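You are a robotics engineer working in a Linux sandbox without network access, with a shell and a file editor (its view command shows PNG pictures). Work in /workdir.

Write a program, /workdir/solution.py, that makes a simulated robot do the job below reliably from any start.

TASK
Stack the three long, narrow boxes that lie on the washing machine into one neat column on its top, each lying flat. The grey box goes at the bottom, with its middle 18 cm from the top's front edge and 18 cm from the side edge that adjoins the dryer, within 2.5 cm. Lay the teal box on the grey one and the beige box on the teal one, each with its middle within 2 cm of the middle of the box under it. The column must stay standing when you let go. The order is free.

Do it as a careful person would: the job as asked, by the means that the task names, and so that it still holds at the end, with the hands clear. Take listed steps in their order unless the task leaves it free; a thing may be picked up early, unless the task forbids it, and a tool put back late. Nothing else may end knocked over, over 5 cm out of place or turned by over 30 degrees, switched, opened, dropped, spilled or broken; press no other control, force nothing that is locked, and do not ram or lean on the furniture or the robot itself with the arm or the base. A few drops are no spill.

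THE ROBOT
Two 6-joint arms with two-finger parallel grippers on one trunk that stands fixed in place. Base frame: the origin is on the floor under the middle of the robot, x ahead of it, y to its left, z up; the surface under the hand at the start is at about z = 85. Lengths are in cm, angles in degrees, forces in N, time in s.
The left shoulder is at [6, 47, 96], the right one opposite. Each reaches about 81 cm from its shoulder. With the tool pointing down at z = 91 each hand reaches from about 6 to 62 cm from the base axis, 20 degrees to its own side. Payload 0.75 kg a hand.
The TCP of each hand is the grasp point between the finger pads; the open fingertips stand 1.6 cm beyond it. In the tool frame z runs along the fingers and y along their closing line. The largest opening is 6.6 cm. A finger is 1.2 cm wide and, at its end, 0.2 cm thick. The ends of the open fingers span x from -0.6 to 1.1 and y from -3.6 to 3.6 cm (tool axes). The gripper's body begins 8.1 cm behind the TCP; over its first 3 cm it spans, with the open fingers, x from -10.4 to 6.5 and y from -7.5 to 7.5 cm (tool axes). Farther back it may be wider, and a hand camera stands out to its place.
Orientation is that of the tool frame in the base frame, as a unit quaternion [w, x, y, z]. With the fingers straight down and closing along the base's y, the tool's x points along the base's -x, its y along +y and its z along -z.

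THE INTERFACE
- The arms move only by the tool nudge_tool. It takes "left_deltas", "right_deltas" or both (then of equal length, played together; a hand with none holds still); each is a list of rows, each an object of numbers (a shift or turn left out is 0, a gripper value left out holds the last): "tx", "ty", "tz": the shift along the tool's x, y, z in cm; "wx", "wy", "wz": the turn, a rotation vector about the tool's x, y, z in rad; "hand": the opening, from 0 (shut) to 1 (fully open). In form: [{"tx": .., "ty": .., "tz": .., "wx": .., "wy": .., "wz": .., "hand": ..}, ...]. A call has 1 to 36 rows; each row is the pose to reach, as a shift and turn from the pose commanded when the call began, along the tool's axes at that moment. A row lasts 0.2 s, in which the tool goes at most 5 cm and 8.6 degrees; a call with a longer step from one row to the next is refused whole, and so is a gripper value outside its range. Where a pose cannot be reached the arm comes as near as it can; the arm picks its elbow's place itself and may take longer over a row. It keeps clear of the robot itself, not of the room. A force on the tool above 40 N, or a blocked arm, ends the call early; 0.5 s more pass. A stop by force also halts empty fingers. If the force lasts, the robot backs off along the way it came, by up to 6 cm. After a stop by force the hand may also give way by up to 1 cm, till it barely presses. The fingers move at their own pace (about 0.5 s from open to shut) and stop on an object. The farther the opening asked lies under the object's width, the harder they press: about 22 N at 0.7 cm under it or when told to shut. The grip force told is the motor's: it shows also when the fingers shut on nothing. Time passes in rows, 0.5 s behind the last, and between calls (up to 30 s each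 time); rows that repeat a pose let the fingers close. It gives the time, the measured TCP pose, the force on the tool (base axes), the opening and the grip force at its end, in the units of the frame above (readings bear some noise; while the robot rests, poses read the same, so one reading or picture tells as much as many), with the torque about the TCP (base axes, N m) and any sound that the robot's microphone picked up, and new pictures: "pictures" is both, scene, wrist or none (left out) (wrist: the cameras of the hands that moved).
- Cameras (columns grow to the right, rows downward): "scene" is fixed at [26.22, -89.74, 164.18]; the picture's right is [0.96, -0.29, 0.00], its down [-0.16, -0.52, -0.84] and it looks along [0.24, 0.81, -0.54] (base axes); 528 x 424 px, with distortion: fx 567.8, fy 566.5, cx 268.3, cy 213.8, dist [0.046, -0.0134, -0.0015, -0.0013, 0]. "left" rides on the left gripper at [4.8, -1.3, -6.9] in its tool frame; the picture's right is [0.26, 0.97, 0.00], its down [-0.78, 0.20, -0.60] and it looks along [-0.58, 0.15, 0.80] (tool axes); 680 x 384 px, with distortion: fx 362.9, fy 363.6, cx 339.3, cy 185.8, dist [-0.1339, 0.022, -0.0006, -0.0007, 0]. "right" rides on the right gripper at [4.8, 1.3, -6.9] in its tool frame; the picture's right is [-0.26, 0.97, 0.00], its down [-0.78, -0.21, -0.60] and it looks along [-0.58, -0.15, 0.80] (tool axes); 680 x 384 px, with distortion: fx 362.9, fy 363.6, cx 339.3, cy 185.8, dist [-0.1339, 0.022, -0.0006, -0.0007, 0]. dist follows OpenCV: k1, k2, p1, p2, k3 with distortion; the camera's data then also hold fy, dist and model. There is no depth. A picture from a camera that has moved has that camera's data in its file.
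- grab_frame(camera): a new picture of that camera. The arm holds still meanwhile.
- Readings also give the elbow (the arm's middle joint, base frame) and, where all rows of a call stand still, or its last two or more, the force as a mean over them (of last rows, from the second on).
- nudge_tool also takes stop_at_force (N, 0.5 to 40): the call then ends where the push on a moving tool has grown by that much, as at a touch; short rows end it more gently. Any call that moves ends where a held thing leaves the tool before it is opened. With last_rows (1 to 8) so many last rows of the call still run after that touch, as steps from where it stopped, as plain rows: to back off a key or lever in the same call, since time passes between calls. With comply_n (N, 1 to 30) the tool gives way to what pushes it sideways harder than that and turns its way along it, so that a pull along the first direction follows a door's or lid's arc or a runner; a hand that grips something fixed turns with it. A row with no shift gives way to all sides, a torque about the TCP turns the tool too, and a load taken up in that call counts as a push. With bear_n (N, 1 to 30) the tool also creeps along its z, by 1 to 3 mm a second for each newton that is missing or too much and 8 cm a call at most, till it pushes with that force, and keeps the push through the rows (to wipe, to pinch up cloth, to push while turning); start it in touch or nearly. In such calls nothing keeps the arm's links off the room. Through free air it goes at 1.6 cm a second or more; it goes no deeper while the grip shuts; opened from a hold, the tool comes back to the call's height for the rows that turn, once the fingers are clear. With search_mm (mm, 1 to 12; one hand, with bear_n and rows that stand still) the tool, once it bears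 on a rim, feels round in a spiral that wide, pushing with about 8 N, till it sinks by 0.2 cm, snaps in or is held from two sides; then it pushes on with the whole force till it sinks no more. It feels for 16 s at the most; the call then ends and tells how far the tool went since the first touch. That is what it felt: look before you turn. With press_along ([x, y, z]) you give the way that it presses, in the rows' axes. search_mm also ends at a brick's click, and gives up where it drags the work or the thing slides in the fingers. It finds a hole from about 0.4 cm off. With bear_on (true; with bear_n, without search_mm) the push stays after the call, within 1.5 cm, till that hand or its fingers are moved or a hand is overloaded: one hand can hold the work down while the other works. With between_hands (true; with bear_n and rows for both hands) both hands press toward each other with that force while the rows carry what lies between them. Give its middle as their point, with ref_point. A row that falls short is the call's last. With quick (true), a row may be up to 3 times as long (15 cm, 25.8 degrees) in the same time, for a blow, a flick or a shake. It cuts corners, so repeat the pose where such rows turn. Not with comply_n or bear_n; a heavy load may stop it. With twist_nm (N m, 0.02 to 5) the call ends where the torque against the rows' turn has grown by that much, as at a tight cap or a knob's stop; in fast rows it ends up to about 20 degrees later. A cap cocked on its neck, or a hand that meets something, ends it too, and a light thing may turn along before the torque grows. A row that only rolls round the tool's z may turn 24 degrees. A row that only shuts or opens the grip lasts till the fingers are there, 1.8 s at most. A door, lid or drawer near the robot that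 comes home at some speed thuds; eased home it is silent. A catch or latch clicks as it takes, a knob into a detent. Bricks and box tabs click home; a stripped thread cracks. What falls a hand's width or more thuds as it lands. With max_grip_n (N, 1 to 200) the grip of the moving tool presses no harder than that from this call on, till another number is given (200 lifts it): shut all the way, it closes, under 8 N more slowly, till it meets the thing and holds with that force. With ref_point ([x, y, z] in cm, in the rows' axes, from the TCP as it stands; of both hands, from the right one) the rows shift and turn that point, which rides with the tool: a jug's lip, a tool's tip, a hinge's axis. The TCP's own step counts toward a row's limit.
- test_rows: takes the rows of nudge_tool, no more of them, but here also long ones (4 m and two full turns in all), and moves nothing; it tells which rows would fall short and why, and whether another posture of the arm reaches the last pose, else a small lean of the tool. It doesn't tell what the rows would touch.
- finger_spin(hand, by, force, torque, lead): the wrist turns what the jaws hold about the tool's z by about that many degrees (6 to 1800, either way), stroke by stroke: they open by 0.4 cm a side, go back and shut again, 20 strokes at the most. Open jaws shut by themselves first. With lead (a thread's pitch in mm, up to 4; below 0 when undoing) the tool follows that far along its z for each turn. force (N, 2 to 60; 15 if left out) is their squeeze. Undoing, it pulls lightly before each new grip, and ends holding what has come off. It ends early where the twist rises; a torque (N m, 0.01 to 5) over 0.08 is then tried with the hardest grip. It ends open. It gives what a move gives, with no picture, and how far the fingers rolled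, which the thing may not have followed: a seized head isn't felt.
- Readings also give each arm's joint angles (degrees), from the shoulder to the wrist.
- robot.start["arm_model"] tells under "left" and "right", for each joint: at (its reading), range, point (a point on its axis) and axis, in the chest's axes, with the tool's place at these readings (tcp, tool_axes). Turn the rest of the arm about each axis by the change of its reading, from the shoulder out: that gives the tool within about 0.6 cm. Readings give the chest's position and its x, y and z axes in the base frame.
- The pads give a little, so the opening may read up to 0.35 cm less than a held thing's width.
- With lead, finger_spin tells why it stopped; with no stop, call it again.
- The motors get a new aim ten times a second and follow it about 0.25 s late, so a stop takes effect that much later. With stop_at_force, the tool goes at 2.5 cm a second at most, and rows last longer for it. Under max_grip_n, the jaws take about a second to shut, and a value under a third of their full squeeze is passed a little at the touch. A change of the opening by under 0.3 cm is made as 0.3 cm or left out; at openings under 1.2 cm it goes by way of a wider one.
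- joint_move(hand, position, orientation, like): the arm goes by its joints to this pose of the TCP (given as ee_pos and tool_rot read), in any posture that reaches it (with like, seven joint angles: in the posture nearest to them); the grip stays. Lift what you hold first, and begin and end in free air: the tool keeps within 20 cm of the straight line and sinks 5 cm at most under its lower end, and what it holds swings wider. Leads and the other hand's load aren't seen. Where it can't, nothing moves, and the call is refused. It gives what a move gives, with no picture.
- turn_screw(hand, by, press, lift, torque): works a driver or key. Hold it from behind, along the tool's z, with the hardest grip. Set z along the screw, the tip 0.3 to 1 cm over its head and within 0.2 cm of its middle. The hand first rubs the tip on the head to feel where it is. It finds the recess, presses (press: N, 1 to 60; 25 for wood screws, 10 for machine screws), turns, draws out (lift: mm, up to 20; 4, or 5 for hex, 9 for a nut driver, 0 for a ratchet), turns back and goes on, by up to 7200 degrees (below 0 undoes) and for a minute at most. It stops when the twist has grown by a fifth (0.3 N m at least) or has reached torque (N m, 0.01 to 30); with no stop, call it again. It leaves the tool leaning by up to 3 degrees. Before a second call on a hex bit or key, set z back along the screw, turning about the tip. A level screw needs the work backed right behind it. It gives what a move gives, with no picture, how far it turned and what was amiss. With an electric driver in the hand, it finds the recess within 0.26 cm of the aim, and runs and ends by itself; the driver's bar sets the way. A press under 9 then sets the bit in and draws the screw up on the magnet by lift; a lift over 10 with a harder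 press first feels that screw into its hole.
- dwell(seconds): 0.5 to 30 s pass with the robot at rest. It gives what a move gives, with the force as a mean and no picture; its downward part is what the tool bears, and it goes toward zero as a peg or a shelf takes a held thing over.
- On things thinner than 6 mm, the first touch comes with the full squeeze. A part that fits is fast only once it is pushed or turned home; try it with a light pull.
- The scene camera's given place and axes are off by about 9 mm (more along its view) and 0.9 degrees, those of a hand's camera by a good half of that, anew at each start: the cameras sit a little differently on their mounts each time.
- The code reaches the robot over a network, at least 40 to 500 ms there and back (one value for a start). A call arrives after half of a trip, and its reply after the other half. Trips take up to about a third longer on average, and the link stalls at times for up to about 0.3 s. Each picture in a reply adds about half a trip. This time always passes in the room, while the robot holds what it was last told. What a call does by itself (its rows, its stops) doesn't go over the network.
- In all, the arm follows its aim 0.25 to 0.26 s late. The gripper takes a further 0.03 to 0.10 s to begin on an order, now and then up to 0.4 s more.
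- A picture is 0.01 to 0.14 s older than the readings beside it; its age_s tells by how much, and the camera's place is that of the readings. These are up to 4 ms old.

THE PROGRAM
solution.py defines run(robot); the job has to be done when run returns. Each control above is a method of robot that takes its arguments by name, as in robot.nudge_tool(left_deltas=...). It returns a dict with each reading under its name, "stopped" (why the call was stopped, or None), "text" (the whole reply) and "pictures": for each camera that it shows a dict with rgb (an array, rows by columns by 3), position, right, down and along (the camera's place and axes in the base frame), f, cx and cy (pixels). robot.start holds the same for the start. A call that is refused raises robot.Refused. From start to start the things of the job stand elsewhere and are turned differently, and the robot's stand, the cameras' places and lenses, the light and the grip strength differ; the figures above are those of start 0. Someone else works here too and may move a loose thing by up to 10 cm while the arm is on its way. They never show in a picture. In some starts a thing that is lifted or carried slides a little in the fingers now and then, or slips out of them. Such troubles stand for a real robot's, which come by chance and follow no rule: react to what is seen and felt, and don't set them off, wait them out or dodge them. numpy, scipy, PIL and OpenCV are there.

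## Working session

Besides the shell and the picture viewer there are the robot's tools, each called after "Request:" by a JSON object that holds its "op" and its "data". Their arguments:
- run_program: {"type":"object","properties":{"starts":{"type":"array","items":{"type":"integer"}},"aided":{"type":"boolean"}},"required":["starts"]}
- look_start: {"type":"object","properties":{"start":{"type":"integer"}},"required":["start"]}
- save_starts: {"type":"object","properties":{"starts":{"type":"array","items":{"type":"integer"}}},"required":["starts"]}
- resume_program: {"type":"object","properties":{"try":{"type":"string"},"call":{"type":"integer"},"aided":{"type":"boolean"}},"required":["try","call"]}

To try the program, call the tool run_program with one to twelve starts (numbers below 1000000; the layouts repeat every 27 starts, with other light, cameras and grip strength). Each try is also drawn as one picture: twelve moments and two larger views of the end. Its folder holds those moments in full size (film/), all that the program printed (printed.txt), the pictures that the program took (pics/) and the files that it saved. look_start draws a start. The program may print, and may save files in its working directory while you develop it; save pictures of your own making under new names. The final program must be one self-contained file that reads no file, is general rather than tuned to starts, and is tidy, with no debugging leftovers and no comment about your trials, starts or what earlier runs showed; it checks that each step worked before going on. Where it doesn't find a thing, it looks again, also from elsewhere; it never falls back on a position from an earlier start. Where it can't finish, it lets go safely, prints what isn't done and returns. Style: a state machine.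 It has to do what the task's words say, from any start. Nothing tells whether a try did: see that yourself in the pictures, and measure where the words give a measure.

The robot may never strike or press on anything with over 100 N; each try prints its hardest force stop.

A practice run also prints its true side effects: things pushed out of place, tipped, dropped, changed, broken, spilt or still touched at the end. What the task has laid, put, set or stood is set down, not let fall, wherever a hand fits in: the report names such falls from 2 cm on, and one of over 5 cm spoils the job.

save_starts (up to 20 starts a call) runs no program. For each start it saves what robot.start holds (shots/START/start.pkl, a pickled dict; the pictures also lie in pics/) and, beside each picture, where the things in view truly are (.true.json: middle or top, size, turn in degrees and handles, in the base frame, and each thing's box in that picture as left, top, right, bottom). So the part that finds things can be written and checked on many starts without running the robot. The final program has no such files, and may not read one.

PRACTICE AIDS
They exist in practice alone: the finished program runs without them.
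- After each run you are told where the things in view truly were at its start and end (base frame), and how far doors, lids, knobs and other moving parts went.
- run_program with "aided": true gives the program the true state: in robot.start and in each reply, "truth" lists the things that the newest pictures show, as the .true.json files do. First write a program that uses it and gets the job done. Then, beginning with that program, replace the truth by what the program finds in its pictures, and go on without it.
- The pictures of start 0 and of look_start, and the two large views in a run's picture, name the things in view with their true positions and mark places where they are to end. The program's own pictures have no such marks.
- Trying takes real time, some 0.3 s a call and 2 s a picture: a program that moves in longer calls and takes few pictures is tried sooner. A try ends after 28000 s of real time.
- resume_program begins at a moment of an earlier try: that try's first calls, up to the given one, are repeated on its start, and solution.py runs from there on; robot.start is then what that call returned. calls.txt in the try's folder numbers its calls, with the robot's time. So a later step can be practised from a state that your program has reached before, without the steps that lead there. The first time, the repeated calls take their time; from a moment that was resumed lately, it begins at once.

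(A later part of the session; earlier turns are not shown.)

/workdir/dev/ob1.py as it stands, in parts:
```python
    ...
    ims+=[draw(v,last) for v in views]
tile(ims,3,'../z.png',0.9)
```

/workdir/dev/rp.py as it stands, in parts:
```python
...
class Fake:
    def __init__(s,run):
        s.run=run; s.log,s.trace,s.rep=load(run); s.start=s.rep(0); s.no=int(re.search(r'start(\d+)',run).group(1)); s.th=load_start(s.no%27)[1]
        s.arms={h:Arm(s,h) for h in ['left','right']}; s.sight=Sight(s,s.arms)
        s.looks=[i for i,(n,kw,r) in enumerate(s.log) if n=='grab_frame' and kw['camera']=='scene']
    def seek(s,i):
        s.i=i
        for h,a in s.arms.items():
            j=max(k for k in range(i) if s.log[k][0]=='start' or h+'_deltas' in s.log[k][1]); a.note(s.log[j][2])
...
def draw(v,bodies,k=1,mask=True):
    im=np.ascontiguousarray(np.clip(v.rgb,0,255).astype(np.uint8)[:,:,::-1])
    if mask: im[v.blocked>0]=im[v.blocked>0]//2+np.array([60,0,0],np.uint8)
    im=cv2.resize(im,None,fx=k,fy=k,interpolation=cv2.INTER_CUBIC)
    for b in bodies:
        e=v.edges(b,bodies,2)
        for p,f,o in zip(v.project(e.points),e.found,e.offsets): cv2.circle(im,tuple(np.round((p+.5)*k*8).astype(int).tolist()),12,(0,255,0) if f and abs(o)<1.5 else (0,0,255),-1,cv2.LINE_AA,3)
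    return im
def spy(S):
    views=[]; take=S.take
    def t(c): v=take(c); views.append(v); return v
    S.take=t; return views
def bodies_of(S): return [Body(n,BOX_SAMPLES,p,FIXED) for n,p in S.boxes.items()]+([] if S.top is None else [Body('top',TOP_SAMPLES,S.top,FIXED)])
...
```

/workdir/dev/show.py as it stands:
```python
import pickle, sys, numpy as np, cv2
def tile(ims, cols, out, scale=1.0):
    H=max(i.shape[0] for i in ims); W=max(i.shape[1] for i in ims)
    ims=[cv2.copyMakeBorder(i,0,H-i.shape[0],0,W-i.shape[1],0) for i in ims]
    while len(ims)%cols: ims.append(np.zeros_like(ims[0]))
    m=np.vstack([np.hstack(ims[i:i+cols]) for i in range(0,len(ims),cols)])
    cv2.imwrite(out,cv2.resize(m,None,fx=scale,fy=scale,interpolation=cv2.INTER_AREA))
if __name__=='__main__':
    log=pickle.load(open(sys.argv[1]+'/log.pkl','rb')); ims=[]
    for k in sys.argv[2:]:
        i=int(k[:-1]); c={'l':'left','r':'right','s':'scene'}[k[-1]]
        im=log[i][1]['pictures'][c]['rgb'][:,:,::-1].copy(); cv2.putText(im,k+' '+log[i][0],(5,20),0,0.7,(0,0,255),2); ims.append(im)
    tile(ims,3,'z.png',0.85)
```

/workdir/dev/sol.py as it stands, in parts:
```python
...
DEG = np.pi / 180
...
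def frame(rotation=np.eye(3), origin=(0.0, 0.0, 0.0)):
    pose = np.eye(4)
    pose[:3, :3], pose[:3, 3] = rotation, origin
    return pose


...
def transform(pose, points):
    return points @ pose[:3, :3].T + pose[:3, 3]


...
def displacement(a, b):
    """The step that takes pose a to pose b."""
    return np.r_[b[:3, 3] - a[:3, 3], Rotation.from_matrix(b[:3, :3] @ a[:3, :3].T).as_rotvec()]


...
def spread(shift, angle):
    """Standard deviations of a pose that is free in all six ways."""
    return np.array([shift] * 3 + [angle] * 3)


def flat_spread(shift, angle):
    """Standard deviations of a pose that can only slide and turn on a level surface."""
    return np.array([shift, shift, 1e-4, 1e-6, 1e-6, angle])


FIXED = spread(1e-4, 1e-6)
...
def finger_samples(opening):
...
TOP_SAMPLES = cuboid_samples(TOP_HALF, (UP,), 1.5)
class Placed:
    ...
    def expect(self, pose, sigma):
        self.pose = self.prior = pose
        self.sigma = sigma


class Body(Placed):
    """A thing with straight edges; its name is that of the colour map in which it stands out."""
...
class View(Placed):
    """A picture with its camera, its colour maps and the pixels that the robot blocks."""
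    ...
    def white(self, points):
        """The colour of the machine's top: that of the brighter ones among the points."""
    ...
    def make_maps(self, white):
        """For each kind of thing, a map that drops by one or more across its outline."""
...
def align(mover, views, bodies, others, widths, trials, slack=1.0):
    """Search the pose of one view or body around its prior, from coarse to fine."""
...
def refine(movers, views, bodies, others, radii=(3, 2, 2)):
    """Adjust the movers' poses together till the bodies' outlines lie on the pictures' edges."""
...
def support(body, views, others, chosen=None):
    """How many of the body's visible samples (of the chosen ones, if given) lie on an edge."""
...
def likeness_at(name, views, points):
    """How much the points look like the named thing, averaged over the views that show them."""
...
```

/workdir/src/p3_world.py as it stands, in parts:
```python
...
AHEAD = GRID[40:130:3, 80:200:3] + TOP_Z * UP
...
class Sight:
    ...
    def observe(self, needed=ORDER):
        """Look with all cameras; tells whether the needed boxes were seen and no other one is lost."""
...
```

Request:
{"op": "run_program", "data": {"starts": [5,6,7,8,9,10,11,12], "aided": true}}

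```text
start 5: the program ran to its end; ended at 200 s after 108 calls; force stops 0; side effects: none; picture: runs/010_start5/film.png
truly, at the start (base frame, cm): foil box middle [55.7, 31.9, 87.5], turned 0.0 degrees; washing machine top top [59.5, 20.0, 85.0], turned -90.0 degrees; cling wrap box middle [54.2, -4.5, 87.5], turned 0.0 degrees; baking paper box middle [64.8, 21.9, 87.5], turned 0.0 degrees; washing machine start button middle [31.4, -5.5, 76.0], slid to -0.0 (shut 0.0, open 0.2); washing machine power button middle [31.4, 5.0, 76.0], slid to -0.0 (shut 0.0, open 0.2); washing machine program dial middle [30.6, 20.5, 77.6], turned to 0.0 degrees (shut 0.0, open 315.0); tumble dryer water tank middle [36.8, -24.2, 76.8], slid to 0.0 (shut 0.0, open 20.0)
truly, at the end (base frame, cm): foil box middle [49.7, 7.8, 87.5], turned 0.0 degrees; washing machine top top [59.5, 20.0, 85.0], turned -90.0 degrees; cling wrap box middle [49.6, 8.4, 92.5], turned -1.0 degrees; baking paper box middle [49.6, 8.3, 97.5], turned -1.0 degrees; washing machine program dial middle [30.6, 20.5, 77.6], turned to 0.0 degrees (shut 0.0, open 315.0)
truly, parts that move: washing machine start button slides from 0 (shut) to 2 (open) mm: -0 at the start, -0 to -0 on the way, -0 at the end; washing machine power button slides from 0 (shut) to 2 (open) mm: -0 at the start, -0 to -0 on the way, -0 at the end; washing machine program dial turns from 0 (shut) to 315 (open) degrees: 0 at the start, 0 to 0 on the way, 0 at the end; tumble dryer water tank slides from 0 (shut) to 200 (open) mm: 0 at the start, 0 to 0 on the way, 0 at the end; washing machine water valve turns from 0 (shut) to 90 (open) degrees: 90 at the start, 90 to 90 on the way, 90 at the end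; clothespin box lid turns from 0 (shut) to 100 (open) degrees: -0 at the start, -0 to -0 on the way, -0 at the end; washing machine soap drawer slides from 0 (shut) to 200 (open) mm: 0 at the start, 0 to 0 on the way, 0 at the end; tumble dryer program dial turns from 0 (shut) to 315 (open) degrees: 0 at the start, 0 to 0 on the way, 0 at the end
5 right teal -> (43.3,-4.2,L0,-13) p33 o0.8 e1.7
27 left grey -> (51.6,6.6,L0,-1) p25 o-0.0 e3.0
49 left teal -> (51.5,6.5,L1,-1) p29 o-0.0 e3.0
70 left beige -> (51.5,7.0,L2,-2) p29 o-0.0 e2.9
   !! 80 stopped in row 8 (left hand): the held thing left the tool; the commanded pose is now the measured one []
The beige box slipped out of the fingers.
85 left beige -> (51.5,7.0,L2,-2) p29 o-0.0 e3.0
Done: grey 0.1 cm, teal 0.6 cm, beige 0.2 cm off.

start 6: the program ran to its end; ended at 164 s after 94 calls; force stops 0; side effects: none; picture: runs/010_start6/film.png
truly, at the start (base frame, cm): foil box middle [50.7, 32.4, 87.5], turned 0.0 degrees; washing machine top top [54.5, 20.0, 85.0], turned -90.0 degrees; cling wrap box middle [52.2, -6.4, 87.5], turned 0.0 degrees; baking paper box middle [60.6, 22.0, 87.5], turned 0.0 degrees; washing machine start button middle [26.4, -5.5, 76.0], slid to -0.0 (shut 0.0, open 0.2); washing machine soap drawer middle [34.7, 38.5, 77.0], slid to 0.0 (shut 0.0, open 20.0); washing machine program dial middle [25.6, 20.5, 77.6], turned to 0.0 degrees (shut 0.0, open 315.0); tumble dryer water tank middle [31.8, -24.2, 76.8], slid to 0.0 (shut 0.0, open 20.0); detergent cup middle [75.0, 41.2, 88.5], turned -90.0 degrees
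truly, at the end (base frame, cm): foil box middle [44.9, 7.1, 87.5], turned 1.0 degrees; washing machine top top [54.5, 20.0, 85.0], turned -90.0 degrees; cling wrap box middle [44.8, 6.9, 92.5], turned 1.0 degrees; baking paper box middle [44.7, 6.8, 97.5], turned 1.0 degrees; washing machine program dial middle [25.6, 20.5, 77.6], turned to 0.0 degrees (shut 0.0, open 315.0); tumble dryer water tank middle [31.8, -24.2, 76.8], slid to 0.0 (shut 0.0, open 20.0); tumble dryer program dial middle [23.6, -42.5, 77.6], turned to 0.0 degrees (shut 0.0, open 315.0)
truly, parts that move: washing machine start button slides from 0 (shut) to 2 (open) mm: -0 at the start, -0 to -0 on the way, -0 at the end; washing machine soap drawer slides from 0 (shut) to 200 (open) mm: 0 at the start, 0 to 0 on the way, 0 at the end; washing machine program dial turns from 0 (shut) to 315 (open) degrees: 0 at the start, 0 to 0 on the way, 0 at the end; tumble dryer water tank slides from 0 (shut) to 200 (open) mm: 0 at the start, 0 to 0 on the way, 0 at the end; tumble dryer program dial turns from 0 (shut) to 315 (open) degrees: 0 at the start, 0 to 0 on the way, 0 at the end; washing machine water valve turns from 0 (shut) to 90 (open) degrees: 90 at the start, 90 to 90 on the way, 90 at the end; washing machine power button slides from 0 (shut) to 2 (open) mm: -0 at the start, -0 to -0 on the way, -0 at the end; clothespin box lid turns from 0 (shut) to 100 (open) degrees: -0 at the start, -0 to -0 on the way, -0 at the end
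5 right teal -> (40.2,-3.8,L0,-0) p25 o-0.0 e3.0
27 left grey -> (44.3,7.1,L0,-0) p25 o-0.0 e3.0
50 left teal -> (44.3,6.6,L1,0) p33 o0.8 e2.7
72 left beige -> (44.3,6.3,L2,1) p29 o-0.0 e3.0
Done: grey 0.7 cm, teal 0.2 cm, beige 0.1 cm off.

start 7: the program ran to its end; ended at 208 s after 136 calls; force stops 0; side effects: none; picture: runs/010_start7/film.png
truly, at the start (base frame, cm): foil box middle [60.2, 32.0, 87.5], turned 0.0 degrees; washing machine top top [54.5, 20.0, 85.0], turned -90.0 degrees; cling wrap box middle [52.7, -3.6, 87.5], turned 0.0 degrees; baking paper box middle [53.1, 18.2, 87.5], turned 0.0 degrees; washing machine start button middle [26.4, -5.5, 76.0], slid to -0.0 (shut 0.0, open 0.2); tumble dryer water tank middle [31.8, -24.2, 76.8], slid to 0.0 (shut 0.0, open 20.0); washing machine program dial middle [25.6, 20.5, 77.6], turned to 0.0 degrees (shut 0.0, open 315.0); washing machine soap drawer middle [34.7, 38.5, 77.0], slid to 0.0 (shut 0.0, open 20.0)
truly, at the end (base frame, cm): foil box middle [45.1, 8.0, 87.5], turned -1.0 degrees; washing machine top top [54.5, 20.0, 85.0], turned -90.0 degrees; cling wrap box middle [45.1, 7.9, 92.5], turned -1.0 degrees; baking paper box middle [45.0, 7.9, 97.5], turned -2.0 degrees; washing machine program dial middle [25.6, 20.5, 77.6], turned to 0.0 degrees (shut 0.0, open 315.0)
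truly, parts that move: washing machine start button slides from 0 (shut) to 2 (open) mm: -0 at the start, -0 to -0 on the way, -0 at the end; tumble dryer water tank slides from 0 (shut) to 200 (open) mm: 0 at the start, 0 to 0 on the way, 0 at the end; washing machine program dial turns from 0 (shut) to 315 (open) degrees: 0 at the start, 0 to 0 on the way, 0 at the end; washing machine soap drawer slides from 0 (shut) to 200 (open) mm: 0 at the start, 0 to 0 on the way, 0 at the end; tumble dryer program dial turns from 0 (shut) to 315 (open) degrees: 0 at the start, 0 to 0 on the way, 0 at the end; washing machine water valve turns from 0 (shut) to 90 (open) degrees: 90 at the start, 90 to 90 on the way, 90 at the end; washing machine power button slides from 0 (shut) to 2 (open) mm: -0 at the start, -0 to -0 on the way, -0 at the end; washing machine drum turns from 0 (shut) to 120 (open) degrees: 0 at the start, 0 to 0 on the way, 0 at the end
5 right teal -> (36.5,-5.5,L0,-0) p33 o0.8 e2.9
A box is no longer where it was.
9 right teal drag-> (46.1,-1.2,L0,-1) p35 o10.5 e3.0
27 left grey -> (44.6,7.4,L0,-0) p33 o-0.0 e1.9
49 left teal -> (36.5,-5.5,L0,-0) p33 o0.8 e0.0
70 left beige -> (44.7,20.4,L0,-0) p25 o-0.0 e3.0
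92 left teal -> (44.8,7.5,L1,-1) p33 o0.8 e3.0
114 left beige -> (44.9,7.5,L2,-1) p29 o-0.0 e3.0
Done: grey 0.3 cm, teal 0.1 cm, beige 0.2 cm off.

start 8: the program ran to its end; ended at 114 s after 70 calls; force stops 0; side effects: none; picture: runs/010_start8/film.png
truly, at the start (base frame, cm): foil box middle [58.6, 22.0, 87.5], turned 0.0 degrees; washing machine top top [54.5, 10.0, 85.0], turned -90.0 degrees; cling wrap box middle [62.1, -13.9, 87.5], turned 0.0 degrees; baking paper box middle [51.2, 11.6, 87.5], turned 0.0 degrees; washing machine program dial middle [25.6, 10.5, 77.6], turned to 0.0 degrees (shut 0.0, open 315.0); linen towel middle [0.2, 100.0, 88.0], its own corners [[-20.7, 115.7, 88.0], [-21.2, 87.5, 88.0], [19.4, 85.7, 88.3], [19.9, 113.9, 88.0]], 100% lying open
truly, at the end (base frame, cm): foil box middle [44.6, -2.4, 87.5], turned -17.0 degrees; washing machine top top [54.5, 10.0, 85.0], turned -90.0 degrees; cling wrap box middle [44.2, -2.4, 92.5], turned -17.0 degrees; baking paper box middle [43.9, -2.4, 97.5], turned -18.0 degrees; washing machine program dial middle [25.6, 10.5, 77.6], turned to 0.0 degrees (shut 0.0, open 315.0); washing machine start button middle [26.4, -15.5, 76.0], slid to -0.0 (shut 0.0, open 0.2)
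truly, parts that move: washing machine program dial turns from 0 (shut) to 315 (open) degrees: 0 at the start, 0 to 0 on the way, 0 at the end; washing machine start button slides from 0 (shut) to 2 (open) mm: -0 at the start, -0 to -0 on the way, -0 at the end; washing machine soap drawer slides from 0 (shut) to 200 (open) mm: 0 at the start, 0 to 0 on the way, 0 at the end; washing machine water valve turns from 0 (shut) to 90 (open) degrees: 90 at the start, 90 to 90 on the way, 90 at the end; washing machine power button slides from 0 (shut) to 2 (open) mm: -0 at the start, -0 to -0 on the way, -0 at the end; tumble dryer water tank slides from 0 (shut) to 200 (open) mm: 0 at the start, 0 to 0 on the way, 0 at the end; clothespin box lid turns from 0 (shut) to 100 (open) degrees: -0 at the start, -0 to -0 on the way, -0 at the end; washing machine drum turns from 0 (shut) to 120 (open) degrees: 0 at the start, 0 to 0 on the way, 0 at the end
5 left grey -> (44.4,-2.2,L0,-17) p29 o-0.0 e3.0
27 right teal -> (44.5,-2.5,L1,-18) p33 o-0.0 e2.2
48 left beige -> (44.1,-2.5,L2,-18) p33 o0.8 e1.9
Done: grey 0.3 cm, teal 0.3 cm, beige 0.3 cm off.

start 9: the program ran to its end; ended at 170 s after 115 calls; force stops 0; side effects: none; picture: runs/010_start9/film.png
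truly, at the start (base frame, cm): foil box middle [50.3, 34.9, 87.5], turned 0.0 degrees; washing machine top top [54.5, 20.0, 85.0], turned -90.0 degrees; cling wrap box middle [49.9, -6.6, 87.5], turned 0.0 degrees; baking paper box middle [58.4, 18.9, 87.5], turned 0.0 degrees; washing machine program dial middle [25.6, 20.5, 77.6], turned to 0.0 degrees (shut 0.0, open 315.0); tumble dryer water tank middle [31.8, -24.2, 76.8], slid to 0.0 (shut 0.0, open 20.0); washing machine soap drawer middle [34.7, 38.6, 77.0], slid to 0.0 (shut 0.0, open 20.0)
truly, at the end (base frame, cm): foil box middle [44.9, 8.1, 87.5], turned -1.0 degrees; washing machine top top [54.5, 20.0, 85.0], turned -90.0 degrees; cling wrap box middle [44.8, 8.0, 92.5], turned -1.0 degrees; baking paper box middle [44.7, 8.0, 97.5], turned -1.0 degrees; washing machine program dial middle [25.6, 20.5, 77.6], turned to 0.0 degrees (shut 0.0, open 315.0)
truly, parts that move: washing machine program dial turns from 0 (shut) to 315 (open) degrees: 0 at the start, 0 to 0 on the way, 0 at the end; tumble dryer water tank slides from 0 (shut) to 200 (open) mm: 0 at the start, 0 to 0 on the way, 0 at the end; washing machine soap drawer slides from 0 (shut) to 200 (open) mm: 0 at the start, 0 to 0 on the way, 0 at the end; washing machine start button slides from 0 (shut) to 2 (open) mm: -0 at the start, -0 to -0 on the way, -0 at the end; washing machine water valve turns from 0 (shut) to 90 (open) degrees: 90 at the start, 90 to 90 on the way, 90 at the end; washing machine power button slides from 0 (shut) to 2 (open) mm: -0 at the start, -0 to -0 on the way, -0 at the end; clothespin box lid turns from 0 (shut) to 100 (open) degrees: -0 at the start, -0 to -0 on the way, -0 at the end; tumble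 dryer program dial turns from 0 (shut) to 315 (open) degrees: 0 at the start, 0 to 0 on the way, 0 at the end
5 right teal -> (37.2,-3.5,L0,0) p25 o-0.0 e3.0
27 left grey -> (45.2,7.5,L0,0) p25 o-0.0 e3.0
49 left beige -> (45.2,20.5,L0,0) p25 o-0.0 e3.0
71 left teal -> (45.3,7.7,L1,-0) p29 o-0.0 e3.0
93 left beige -> (45.3,7.7,L2,-1) p29 o-0.0 e3.0
Done: grey 0.3 cm, teal 0.1 cm, beige 0.2 cm off.

start 10: the program ran to its end; ended at 152 s after 94 calls; force stops 0; side effects: none; picture: runs/010_start10/film.png
truly, at the start (base frame, cm): foil box middle [48.5, 23.1, 87.5], turned 0.0 degrees; washing machine top top [54.5, 10.0, 85.0], turned -90.0 degrees; cling wrap box middle [62.1, -13.0, 87.5], turned 0.0 degrees; baking paper box middle [50.1, 9.1, 87.5], turned 0.0 degrees; washing machine soap drawer middle [34.7, 28.6, 77.0], slid to 0.0 (shut 0.0, open 20.0); washing machine power button middle [26.4, -5.0, 76.0], slid to -0.0 (shut 0.0, open 0.2); washing machine start button middle [26.4, -15.5, 76.0], slid to -0.0 (shut 0.0, open 0.2); washing machine program dial middle [25.6, 10.5, 77.6], turned to 0.0 degrees (shut 0.0, open 315.0); tumble dryer water tank middle [31.8, -34.2, 76.8], slid to 0.0 (shut 0.0, open 20.0); detergent cup middle [76.8, 33.0, 88.5], turned -90.0 degrees
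truly, at the end (base frame, cm): foil box middle [44.9, -2.2, 87.5], turned -16.0 degrees; washing machine top top [54.5, 10.0, 85.0], turned -90.0 degrees; cling wrap box middle [44.7, -2.2, 92.5], turned -15.0 degrees; baking paper box middle [44.5, -2.3, 97.5], turned -16.0 degrees; washing machine program dial middle [25.6, 10.5, 77.6], turned to 0.0 degrees (shut 0.0, open 315.0)
truly, parts that move: washing machine soap drawer slides from 0 (shut) to 200 (open) mm: 0 at the start, 0 to 0 on the way, 0 at the end; washing machine power button slides from 0 (shut) to 2 (open) mm: -0 at the start, -0 to -0 on the way, -0 at the end; washing machine start button slides from 0 (shut) to 2 (open) mm: -0 at the start, -0 to -0 on the way, -0 at the end; washing machine program dial turns from 0 (shut) to 315 (open) degrees: 0 at the start, 0 to 0 on the way, 0 at the end; tumble dryer water tank slides from 0 (shut) to 200 (open) mm: 0 at the start, 0 to 0 on the way, 0 at the end; washing machine water valve turns from 0 (shut) to 90 (open) degrees: 90 at the start, 90 to 90 on the way, 90 at the end; clothespin box lid turns from 0 (shut) to 100 (open) degrees: -0 at the start, -0 to -0 on the way, -0 at the end; washing machine drum turns from 0 (shut) to 120 (open) degrees: 0 at the start, 0 to 0 on the way, 0 at the end
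5 right teal -> (37.4,-8.5,L0,-23) p33 o0.8 e0.5
27 left grey -> (45.3,-1.5,L0,-15) p33 o-0.0 e2.7
49 left teal -> (45.5,-1.4,L1,-16) p33 o-0.0 e2.1
71 left beige -> (45.4,-1.5,L2,-15) p33 o-0.0 e1.0
Done: grey 0.3 cm, teal 0.2 cm, beige 0.2 cm off.

start 11: the program ran to its end; ended at 248 s after 150 calls; force stops 0; side effects: none; picture: runs/010_start11/film.png
truly, at the start (base frame, cm): foil box middle [62.8, 29.6, 87.5], turned 0.0 degrees; washing machine top top [59.5, 15.0, 85.0], turned -90.0 degrees; cling wrap box middle [67.3, -11.8, 87.5], turned 0.0 degrees; baking paper box middle [67.6, 12.9, 87.5], turned 0.0 degrees; washing machine start button middle [31.4, -10.5, 76.0], slid to -0.0 (shut 0.0, open 0.2); washing machine power button middle [31.4, 0.0, 76.0], slid to -0.0 (shut 0.0, open 0.2); tumble dryer water tank middle [36.8, -29.2, 76.8], slid to 0.0 (shut 0.0, open 20.0); washing machine program dial middle [30.6, 15.5, 77.6], turned to 0.0 degrees (shut 0.0, open 315.0); linen towel middle [5.2, 105.0, 88.0], its own corners [[-15.7, 120.7, 88.0], [-16.1, 92.5, 88.0], [24.4, 90.7, 88.3], [24.9, 118.9, 88.0]], 100% lying open
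truly, at the end (base frame, cm): foil box middle [49.8, 3.1, 87.5], turned -5.0 degrees; washing machine top top [59.5, 15.0, 85.0], turned -90.0 degrees; cling wrap box middle [49.7, 2.9, 92.5], turned -4.0 degrees; baking paper box middle [49.6, 2.9, 97.5], turned -5.0 degrees; washing machine program dial middle [30.6, 15.5, 77.6], turned to 0.0 degrees (shut 0.0, open 315.0)
truly, parts that move: washing machine start button slides from 0 (shut) to 2 (open) mm: -0 at the start, -0 to -0 on the way, -0 at the end; washing machine power button slides from 0 (shut) to 2 (open) mm: -0 at the start, -0 to -0 on the way, -0 at the end; tumble dryer water tank slides from 0 (shut) to 200 (open) mm: 0 at the start, 0 to 0 on the way, 0 at the end; washing machine program dial turns from 0 (shut) to 315 (open) degrees: 0 at the start, 0 to 0 on the way, 0 at the end; washing machine water valve turns from 0 (shut) to 90 (open) degrees: 90 at the start, 90 to 90 on the way, 90 at the end; clothespin box lid turns from 0 (shut) to 100 (open) degrees: -0 at the start, -0 to -0 on the way, -0 at the end; tumble dryer program dial turns from 0 (shut) to 315 (open) degrees: 0 at the start, 0 to 0 on the way, 0 at the end; washing machine soap drawer slides from 0 (shut) to 200 (open) mm: 0 at the start, 0 to 0 on the way, 0 at the end
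5 right teal drag-> (60.6,-12.4,L0,-1) p25 o10.5 e3.0
23 right teal -> (41.0,-6.4,L0,-13) p33 o0.8 e3.0
44 left grey -> (49.1,2.6,L0,-5) p29 o-0.0 e2.9
66 left beige drag-> (63.2,12.4,L0,-0) p25 o10.5 e2.8
84 left beige -> (49.3,17.6,L0,-1) p33 o0.8 e1.0
106 left teal -> (49.3,2.7,L1,-5) p33 o0.8 e2.3
128 left beige -> (49.2,2.6,L2,-5) p33 o0.8 e1.8
Done: grey 0.3 cm, teal 0.2 cm, beige 0.2 cm off.

start 12: the program ran to its end; ended at 247 s after 149 calls; force stops 0; side effects: none; picture: runs/010_start12/film.png
truly, at the start (base frame, cm): foil box middle [51.6, 29.1, 87.5], turned 0.0 degrees; cling wrap box middle [62.7, -9.1, 87.5], turned 0.0 degrees; baking paper box middle [57.3, 17.8, 87.5], turned 0.0 degrees; tumble dryer water tank middle [31.8, -29.2, 76.8], slid to 0.0 (shut 0.0, open 20.0); washing machine program dial middle [25.6, 15.5, 77.6], turned to 0.0 degrees (shut 0.0, open 315.0); washing machine soap drawer middle [34.7, 33.5, 77.0], slid to 0.0 (shut 0.0, open 20.0); hand towel middle [40.3, -50.0, 85.8], its own corners [[23.2, -37.5, 79.3], [22.6, -38.3, 80.4], [21.7, -38.7, 81.1], [21.5, -37.9, 84.1]], 24% lying open; washing machine water valve middle [77.7, -6.0, 104.0], turned to 90.0 degrees (shut 0.0, open 90.0)
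truly, at the end (base frame, cm): foil box middle [45.0, 2.9, 87.5], turned -1.0 degrees; washing machine top top [54.5, 15.0, 85.0], turned -90.0 degrees; cling wrap box middle [44.9, 2.9, 92.5], turned -1.0 degrees; baking paper box middle [44.7, 2.9, 97.5], turned -1.0 degrees; washing machine program dial middle [25.6, 15.5, 77.6], turned to 0.0 degrees (shut 0.0, open 315.0)
truly, parts that move: tumble dryer water tank slides from 0 (shut) to 200 (open) mm: 0 at the start, 0 to 0 on the way, 0 at the end; washing machine program dial turns from 0 (shut) to 315 (open) degrees: 0 at the start, 0 to 0 on the way, 0 at the end; washing machine soap drawer slides from 0 (shut) to 200 (open) mm: 0 at the start, 0 to 0 on the way, 0 at the end; washing machine water valve turns from 0 (shut) to 90 (open) degrees: 90 at the start, 90 to 90 on the way, 90 at the end; washing machine start button slides from 0 (shut) to 2 (open) mm: -0 at the start, -0 to -0 on the way, -0 at the end; washing machine power button slides from 0 (shut) to 2 (open) mm: -0 at the start, -0 to -0 on the way, -0 at the end; clothespin box lid turns from 0 (shut) to 100 (open) degrees: -0 at the start, -0 to -0 on the way, -0 at the end; tumble dryer program dial turns from 0 (shut) to 315 (open) degrees: 0 at the start, 0 to 0 on the way, 0 at the end
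5 right teal -> (36.3,-8.2,L0,-12) p33 o0.8 e0.1
A box is no longer where it was.
9 left grey -> (44.3,2.9,L0,0) p25 o-0.0 e0.8
A box is no longer where it was.
14 left teal drag-> (44.8,-0.7,L0,-0) p45 o13.0 e3.0
32 right teal -> (36.3,-8.2,L0,-12) p33 o0.8 e2.4
54 left grey -> (44.3,2.9,L0,0) p25 o-0.0 e3.0
   !! 64 stopped in row 7 (left hand): the held thing left the tool; the commanded pose is now the measured one []
The grey box slipped out of the fingers.
69 left grey -> (44.3,2.9,L0,0) p25 o-0.0 e3.0
91 left teal -> (44.4,2.7,L1,-1) p33 o0.8 e2.5
113 left beige -> (44.6,2.8,L2,-0) p29 o-0.0 e3.0
   !! 123 stopped in row 6 (left hand): the held thing left the tool; the commanded pose is now the measured one []
The beige box slipped out of the fingers.
128 left beige -> (44.6,2.8,L2,-0) p29 o-0.0 e3.0
Done: grey 0.4 cm, teal 0.2 cm, beige 0.2 cm off.
```

```bash
cd /workdir; for s in 5 12; do grep -n -B1 -A2 'CARRY -> RELEASE' runs/010_start$s/trace.txt | cut -c1-170; done; python3 dev/lg.py 010_start5 78 84 | cut -c1-190;  python3 dev/lg.py 010_start12 3 17 | grep -v 'left\|right' | cut -c1-190; python3 dev/lg.py 010_start12 62 67 | cut -c1-190; python3 dev/lg.py 010_start12 121 126 | cut -c1-190; python3 dev/lg.py 010_start7 5 7; grep -h AIM.-.\ L runs/010_*/trace.txt | awk '{$1="";$2="";$3="";$4="";$5=""; print}' | sed 's/.*slid//' | cut -c1-60 | tr -s ' ' | paste - - - | cut -c1-200
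```

```text
28-79 GRASP -> CARRY 0.0s 
29:80 CARRY -> RELEASE 0.0s 
30-81 RELEASE -> SURVEY 0.0s 
31-85 SURVEY -> PLAN 1.3s  b(63.8,20.3,L0,-0)e[2.2,-1.5] t(51.5,7.0,L1,-2)e[1.9,-1.4] g(51.6,6.5,L0,-1)e[1.9,-1.3]
24-63 GRASP -> CARRY 0.0s 
25:64 CARRY -> RELEASE 0.0s 
26-65 RELEASE -> SURVEY 0.0s 
27-69 SURVEY -> PLAN 1.4s  b(56.9,17.8,L0,0)e[-0.4,-0.0] t(36.7,-8.0,L0,-11)e[-0.4,-0.3] g(50.3,29.3,L0,-0)e[-0.4,0.0]
--
46-122 GRASP -> CARRY 0.0s 
47:123 CARRY -> RELEASE 0.0s 
48-124 RELEASE -> SURVEY 0.0s 
49-128 SURVEY -> PLAN 1.2s  b(55.5,18.3,L0,0)e[-0.4,-0.0] t(44.6,2.8,L1,-0)e[-0.3,-0.1] g(44.6,2.7,L0,-1)e[-0.4,-0.2]
78 144s l n3 cmd [64.82 21.7  88.4 ] read-cmd [-0.    0.19 -0.19] [ 0.78 -0.11 -0.25] op 6.60 F [ 1. -1.  6.] sp 4.2  
79 147s l n6 cmd [64.82 21.7  88.4 ] read-cmd [-0.15  0.29 -0.67] [1.03 0.6  0.04] op 4.90 F [-15.   7.   0.] sp 4.2  GRASP
80 150s l n19 cmd [ 48.2    8.62 100.52] read-cmd [11.81 12.39  1.02] [1.1  2.06 1.24] op 1.97 F [ 2. -2.  3.] sp 5.4 stopped in row 8 (left hand):  CARRY
81 152s l n4 cmd [ 60.01  21.01 101.54] read-cmd [-0.03  0.09  0.03] [0.11 0.14 0.02] op 6.60 F [-15.   9.  -5.] sp 3.1  RELEASE
82 157s l n24 cmd [ 16.  21. 120.] read-cmd [-0.36 -0.08 -0.68] [ 1.12 -1.03  0.09] op 6.60 F [  2.  -2. -10.] sp 12.1  
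83 0s scene g[49.7, 7.8, 87.5]y0t0 t[49.6, 8.4, 92.5]y-1t0 b[61.6, 21.8, 87.5]y1t0 
84 0s left g[49.7, 7.8, 87.5]y0t0 t[49.6, 8.4, 92.5]y-1t0 b[61.6, 21.8, 87.5]y1t0 
3 0s scene g[51.6, 29.1, 87.5]y0t0 t[62.7, -9.1, 87.5]y0t0 b[57.3, 17.8, 87.5]y0t0 
6 17s r n26 cmd [60.23 -8.89 94.56] read-cmd [-0.35  0.19  0.26] [0.1  0.61 0.27] op 6.59 F [-20. -16.  -1.] sp 0.6  
7 0s scene g[51.6, 29.1, 87.5]y0t0 t[63.1, -1.8, 87.5]y-1t0 b[57.3, 17.8, 87.5]y0t0 
10 25s r n26 cmd [ 14. -25. 118.] read-cmd [ 0.14  0.19 -0.47] [-0.48 -0.45  0.  ] op 6.59 F [ 3.  3. -7.] sp 13.3  
11 30s l n22 cmd [51.06 28.57 94.19] read-cmd [ 0.01 -0.1   0.67] [-0.8  -0.57 -0.33] op 6.59 F [ 3. -2.  7.] sp 16.4  
12 0s scene g[51.6, 29.1, 87.5]y0t0 t[63.2, -0.8, 87.5]y0t0 b[57.3, 17.8, 87.5]y0t0 
15 37s l n20 cmd [48.7  -0.98 94.64] read-cmd [-0.1  -0.11  0.49] [-0.25  0.22 -0.08] op 6.59 F [-1. -0.  4.] sp 3.5  
16 0s scene g[51.6, 29.1, 87.5]y0t0 t[63.2, -0.8, 87.5]y0t0 b[57.3, 17.8, 87.5]y0t0 
62 109s l n4 cmd [51.15 28.98 87.15] read-cmd [ 0.19 -0.12  0.65] [-0.69 -0.47  0.2 ] op 6.59 F [ 4. -2.  7.] sp 18.6  
63 111s l n6 cmd [51.15 28.98 87.15] read-cmd [ 0.08 -0.18  0.53] [-0.58 -0.22  0.22] op 4.90 F [ 1. -1.  5.] sp 18.6  GRASP
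64 114s l n23 cmd [44.03  2.56 90.34] read-cmd [ 5.32 24.26  7.54] [ 1.28  2.35 -0.21] op 2.16 F [-3.  2. -1.] sp 5.9 stopped in row 7 (left hand):  CARRY
65 116s l n4 cmd [49.35 26.82 97.88] read-cmd [0.03 0.   0.02] [-0.02 -0.22  0.11] op 6.59 F [3. 0. 2.] sp 14.8  RELEASE
66 120s l n20 cmd [ 16.  21. 120.] read-cmd [-0.28 -0.1  -0.64] [ 0.89 -0.86 -0.34] op 6.59 F [  2.   2. -10.] sp 12.1  
67 0s scene g[50.7, 29.3, 87.5]y0t0 t[37.1, -7.7, 87.5]y-12t0 b[57.3, 17.8, 87.5]y0t0 
121 202s l n3 cmd [56.79 17.79 87.39] read-cmd [ 0.24 -0.32  0.95] [-0.58 -0.71  0.05] op 6.59 F [ 4. -4.  6.] sp 9.2  
122 205s l n6 cmd [56.79 17.79 87.39] read-cmd [ 0.24 -0.21  0.68] [-0.44 -0.6  -0.03] op 4.90 F [-0. -3.  5.] sp 9.2  GRASP
123 208s l n20 cmd [ 43.27   2.5  100.73] read-cmd [10.54 15.39 -3.49] [1.66 2.31 0.8 ] op 2.52 F [-3.  3. -2.] sp 3.9 stopped in row 6 (left hand):  CARRY
124 210s l n4 cmd [53.81 17.89 97.24] read-cmd [ 0.05 -0.05  0.01] [-0.19 -0.11 -0.17] op 6.59 F [ 3. -3.  1.] sp 8.2  RELEASE
125 215s l n22 cmd [ 16.  21. 120.] read-cmd [-0.17  0.   -0.44] [ 0.98 -0.65 -0.46] op 6.59 F [  2.  -0. -10.] sp 12.1  
126 0s scene g[45.0, 2.9, 87.5]y-1t0 t[44.9, 2.9, 92.5]y-1t0 b[55.9, 18.3, 87.5]y0t0 
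5 0s right g[60.2, 32.0, 87.5]y0t0 t[52.7, -3.6, 87.5]y0t0 b[53.1, 18.2, 87.5]y0t0 PLAN
6 16s r n24 cmd [50.54 -3.76 94.33] read-cmd [-0.1  -0.    0.58] [0.42 0.12 0.32] op 6.60 F [-4. -4.  2.] sp 3.2  
7 0s scene g[60.2, 32.0, 87.5]y0t0 t[58.3, -0.5, 87.5]y0t0 b[53.1, 18.2, 87.5]y0t0 
 [0.6 0.1 0.1] [ 1.3 -2.2 1.6] true [35.1, -8.5, 90.3] y-25.	 [-0.1 0.3 -0. ] [-0. 2.2 0.1] true [44.2, -2.4, 90.5] y-16.	 [-0.2 -0.2 -0.3] [0.5 1.7 0.3] true [44.1, -2.0, 95.5] y-16
 [-0.2 0. -0.4] [ 0. 1.1 -0.6] true [43.6, -1.8, 100.3] y-15	 [ 0. -0. 0.] [0. 0. 0.] true [61.2, -11.7, 87.9] y-1.0 t1	 [-0.3 0.1 -0.4] [-1.7 3.5 0.1] true [41.5, -5.8, 90.9] y-12
 [-0. 0.3 -0.5] [ 0.1 1.2 -0.4] true [48.9, 3.0, 89.4] y-4.0	 [-0. 0. 0.] [-0. -0. 0.] true [63.7, 13.1, 87.5] y0.0 t1	 [ 0.1 0.5 -0.3] [ 0.5 2.9 -1.7] true [50.0, 18.3, 89.8] y0.
 [-0.1 -0. -0.2] [-0.2 1.1 -0.1] true [48.9, 3.3, 94.2] y-5.	 [ 0.1 0.1 -0.1] [0.4 1.1 0.2] true [48.3, 2.7, 98.9] y-5.0 	 [ 0. -0. 0.] [0. 0. 0.] true [49.6, -0.4, 87.5] y1.0 t0
 [ 0.1 -0.3 -0.5] [-1. 0.1 0.6] true [36.5, -7.8, 90.7] y-12	 [0.1 0.1 0.6] [ 0.4 2.5 -0.9] true [44.3, 2.9, 89.5] y0.0 t	 [ 0.1 -0.1 -0.3] [0.2 0.5 0.1] true [43.7, 2.9, 95.6] y-1.0
 [-0. -0. -0.3] [ 0.2 1.8 -0.1] true [43.5, 2.9, 100.7] y-1.	 [-1. -0.5 -0.3] [-0. -2.5 -0.5] true [41.8, -2.3, 91.0] y-1	 [ 0.5 -0. 1.1] [-0.4 2.8 -0.1] true [48.7, 7.9, 88.8] y0.0 
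 [-0.4 0.3 0.9] [ 0.4 0.2 -0.4] true [48.9, 7.1, 93.2] y0.0 	 [ 0.3 -0.3 -0.1] [-0.6 1.9 -0.2] true [48.0, 8.6, 100.3] y-	 [ 0. -0.2 0.2] [-0.1 0.3 -0.1] true [40.2, -3.0, 90.6] y1.0
 [-0.4 -0.6 0.5] [-0.1 4.2 0.3] true [44.6, 7.8, 90.6] y1.0 	 [-0.1 -0.1 -0.5] [ 0.4 0. -0.2] true [43.9, 7.0, 95.8] y1.0	 [-0.1 -0.3 -0.2] [-0.5 2.6 -0.8] true [43.3, 7.1, 100.5] y1
 [ 0. -0. 0.] [-0. 0. -0.] true [46.2, -0.5, 87.8] y-1.0 t1	 [0.2 0.4 0.2] [ 0. 3.2 -0.6] true [44.3, 7.6, 89.9] y0.0 t3	 [ 0.2 0.1 -0.6] [-1.5 1. -0.3] true [35.5, -5.2, 90.5] y0.0
 [-0.1 0.2 -0.3] [ 0.2 1.7 -0. ] true [45.0, 20.9, 90.7] y0.	 [-0. 0.1 0.4] [ 0.5 -0.1 0.2] true [44.3, 8.1, 94.6] y-2.0 	 [-0. -0. -0.3] [ 0.1 1.5 -0.4] true [43.7, 7.8, 100.6] y-1.
 [0.7 0.3 0.2] [-0.3 2.3 0. ] true [43.5, -1.9, 88.8] y-16.0	 [-0.3 -0.2 -0.2] [-1. 3.9 -0. ] true [43.0, -1.5, 95.2] y-1	 [ 0.3 -0.1 -0.2] [-0.5 1.5 -0.7] true [42.9, -2.2, 99.2] y-
 [ 0.2 -0.2 0.3] [-0.5 0.7 -0.4] true [36.1, -2.7, 90.1] y1.	 [ 0.3 0.5 -0. ] [ 0.1 0.6 -0.5] true [44.1, 7.6, 90.3] y0.0	 [0.2 0.2 0.1] [ 0.1 1.8 -1.3] true [44.7, 20.8, 90.1] y1.0 
 [-0. -0.2 0.1] [ 0. 1.1 -0.8] true [44.2, 8.2, 95.0] y0.0 t	 [0.2 0.1 0.6] [0.3 1.9 0.4] true [43.3, 7.8, 99.5] y-1.0 t2	
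```

View /workdir/runs/010_start12/film.png

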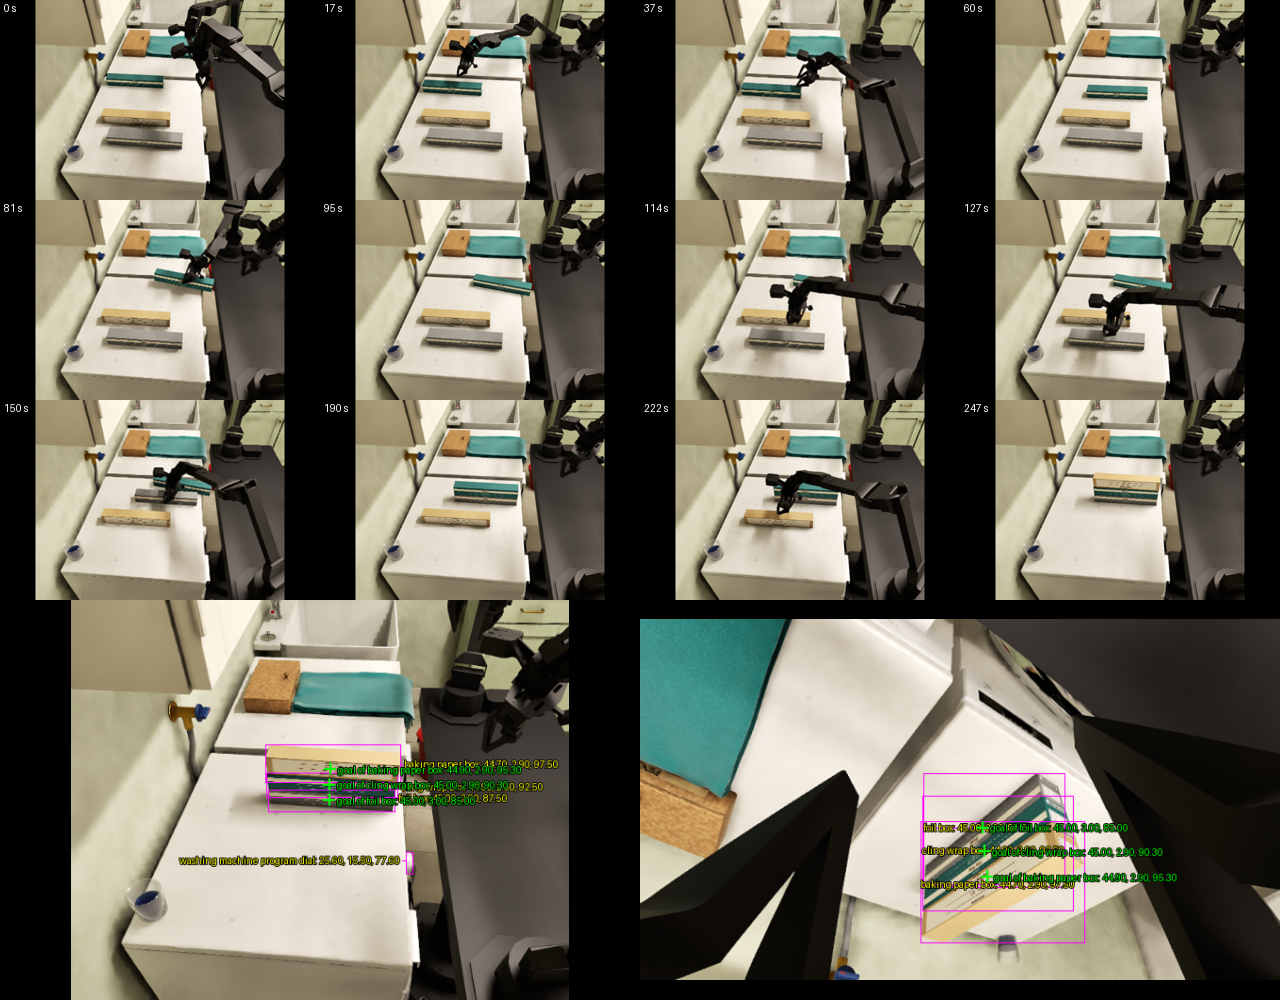

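```bash
cd /workdir/dev; cat > dr.py <<'EOF'
from rp import *
from multiprocessing import Pool
def one(run):
    F=Fake(run); F.seek(F.looks[0]); V=spy(F.sight)
    if not F.sight.observe(): return run+' fail'
    top=F.sight.top; B=bodies_of(F.sight); out=os.path.basename(run)
    for side in (-1,1):
        pts=transform(top,np.array([[[x,side*y,0] for x in np.arange(-22,23,2.)] for y in np.arange(35,42,1.)]))
        out+=' | white %.2f'%likeness_at('top',V,pts).mean()
        res=[]
        for gap in np.arange(1,6.1,1):
            nb=Body('top',TOP_SAMPLES,top@frame(origin=(0,side*(60+gap),0)),flat_spread(1,.5*DEG)); near=TOP_SAMPLES[:,0,1]*side<-15
            refine([nb],V,[nb],B,(4,3,2)); res.append(support(nb,V,B,near))
        out+=' edge %s'%(tuple(max(res)),)
    out+=' '+''.join(str(int(t['arms'][t['move'][0]]['mount_found'])) for t in F.trace if isinstance(t,dict) and t.get('state')=='GRASP')
    return out
if __name__=='__main__':
    runs=[os.path.dirname(r) for a in sys.argv[1:] for r in sorted(glob.glob(f'../runs/{a}*/log.pkl'))]
    with Pool(2) as P:
        for r in P.imap(one,runs): print(r,flush=True)
EOF
OMP_NUM_THREADS=1 python3 dr.py 007 008 009 010
```

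```text
007_start1 | white 0.87 edge (36, 60) | white 0.04 edge (22, 93) 
007_start15 | white 0.98 edge (73, 113) | white 0.00 edge (6, 111) 
007_start16 | white 1.00 edge (78, 98) | white 0.15 edge (6, 63) 
007_start17 | white 0.99 edge (58, 85) | white 0.00 edge (34, 104) 
007_start19 | white 1.00 edge (115, 136) | white 0.00 edge (10, 93) 
007_start2 | white 0.96 edge (79, 109) | white 0.00 edge (18, 107) 
007_start32 | white 0.96 edge (74, 99) | white 0.00 edge (32, 128) 
007_start4 | white 0.81 edge (53, 72) | white 0.06 edge (19, 81) 
007_start8 | white 0.95 edge (62, 93) | white 0.02 edge (14, 125) 
007_start9 | white 0.96 edge (59, 86) | white 0.09 edge (38, 101) 
008_start0 | white 0.99 edge (86, 113) | white 0.00 edge (2, 119) 111111
008_start1 | white 0.88 edge (37, 61) | white 0.04 edge (20, 91) 1111
009_start1 | white 0.88 edge (36, 60) | white 0.04 edge (19, 92) 111
009_start2 | white 0.96 edge (67, 109) | white 0.00 edge (17, 108) 1111
009_start3 | white 0.99 edge (105, 129) | white 0.03 edge (26, 110) 1111
009_start4 | white 0.81 edge (54, 72) | white 0.06 edge (22, 83) 11111
010_start10 | white 0.99 edge (82, 99) | white 0.00 edge (10, 130) 1111
010_start11 | white 0.79 edge (45, 61) | white 0.00 edge (33, 137) 1111111
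010_start12 | white 0.99 edge (64, 92) | white 0.06 edge (38, 113) 1111111
010_start5 | white 0.99 edge (81, 106) | white 0.00 edge (15, 130) 01111
010_start6 | white 1.00 edge (85, 101) | white 0.00 edge (4, 107) 1111
010_start7 | white 1.00 edge (88, 113) | white 0.04 edge (32, 106) 111111
010_start8 | white 0.96 edge (51, 91) | white 0.02 edge (16, 125) 111
010_start9 | white 0.96 edge (59, 85) | white 0.05 edge (38, 106) 11111
```

```bash
cd /workdir/dev; cat > mt.py <<'EOF'
from rp import *
ims=[]
for run in sys.argv[1:]:
  F=Fake('../runs/'+run)
  for hand in ('left','right'):
    calls=[0]+[i for i,(n,kw,r) in enumerate(F.log) if n=='grab_frame' and kw['camera']==hand][:3]; arm=F.arms[hand]; m0=arm.mount; out=[]
    for i in calls:
        rep=F.rep(i); v=View(hand,rep['pictures'][hand]); v.make_maps(v.white(AHEAD))
        if i: F.seek(i)
        if arm.opening<6: continue
        f=Body('fingers',finger_samples(arm.opening),np.eye(4),FIXED); v.expect(m0,spread(0.45,0.3*DEG))
        align(v,[v],[f],[],(16,12,10,8,6,4,3,2),400); refine([v],[v],[f],[]); s=support(f,[v],[])
        out.append('%d:%d/%d %s'%(i,*s,displacement(m0,v.pose)[:3].round(2)))
        if s.found<0.75*s.visible and i: ims.append(draw(v,[f]))
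    print(run,hand,*out)
if ims: tile(ims[:6],3,'../z.png',0.8)
EOF
python3 mt.py 010_start5 010_start6 010_start9 009_start2 010_start7
```

```text
010_start5 left 0:31/84 [-0.27  0.29  1.09] 4:81/84 [-0.18 -0.06  0.44] 8:81/84 [-0.18 -0.06  0.44] 17:81/84 [-0.18 -0.07  0.44]
010_start5 right 5:57/84 [-0.5   0.08  0.66] 9:84/84 [-0.53  0.13  0.63] 27:56/84 [-0.5   0.08  0.68]
010_start6 left 0:84/84 [-0.5  -0.47 -0.04] 4:82/84 [-0.5  -0.47 -0.03] 8:80/84 [-0.5  -0.48 -0.03] 17:74/84 [-0.5  -0.48 -0.04]
010_start6 right 5:78/84 [ 0.39  0.28 -0.43] 9:84/84 [ 0.4   0.27 -0.43] 27:82/84 [ 0.38  0.28 -0.44]
010_start9 left 0:84/84 [0.04 0.52 0.52] 4:82/84 [0.04 0.52 0.52] 8:81/84 [0.04 0.52 0.52] 17:71/84 [0.04 0.52 0.52]
010_start9 right 5:66/84 [-0.44 -0.37  0.5 ] 9:84/84 [-0.44 -0.37  0.5 ] 27:49/84 [-0.43 -0.33  0.35]
009_start2 left 0:84/84 [-0.22  0.15 -0.07] 4:81/84 [-0.22  0.15 -0.07] 8:81/84 [-0.22  0.15 -0.07] 17:80/84 [-0.22  0.15 -0.07]
009_start2 right 5:61/84 [-0.01  0.38  0.4 ] 9:84/84 [-0.02  0.39  0.4 ] 27:61/84 [-0.01  0.38  0.4 ]
010_start7 left 0:84/84 [-0.32 -0.28  0.57] 4:84/84 [-0.32 -0.28  0.58] 8:81/84 [-0.32 -0.28  0.57] 12:78/84 [-0.32 -0.28  0.57]
010_start7 right 0:84/84 [0.06 0.35 0.25] 5:72/84 [0.06 0.35 0.25] 9:73/84 [0.06 0.35 0.25] 13:84/84 [0.06 0.36 0.25]
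```

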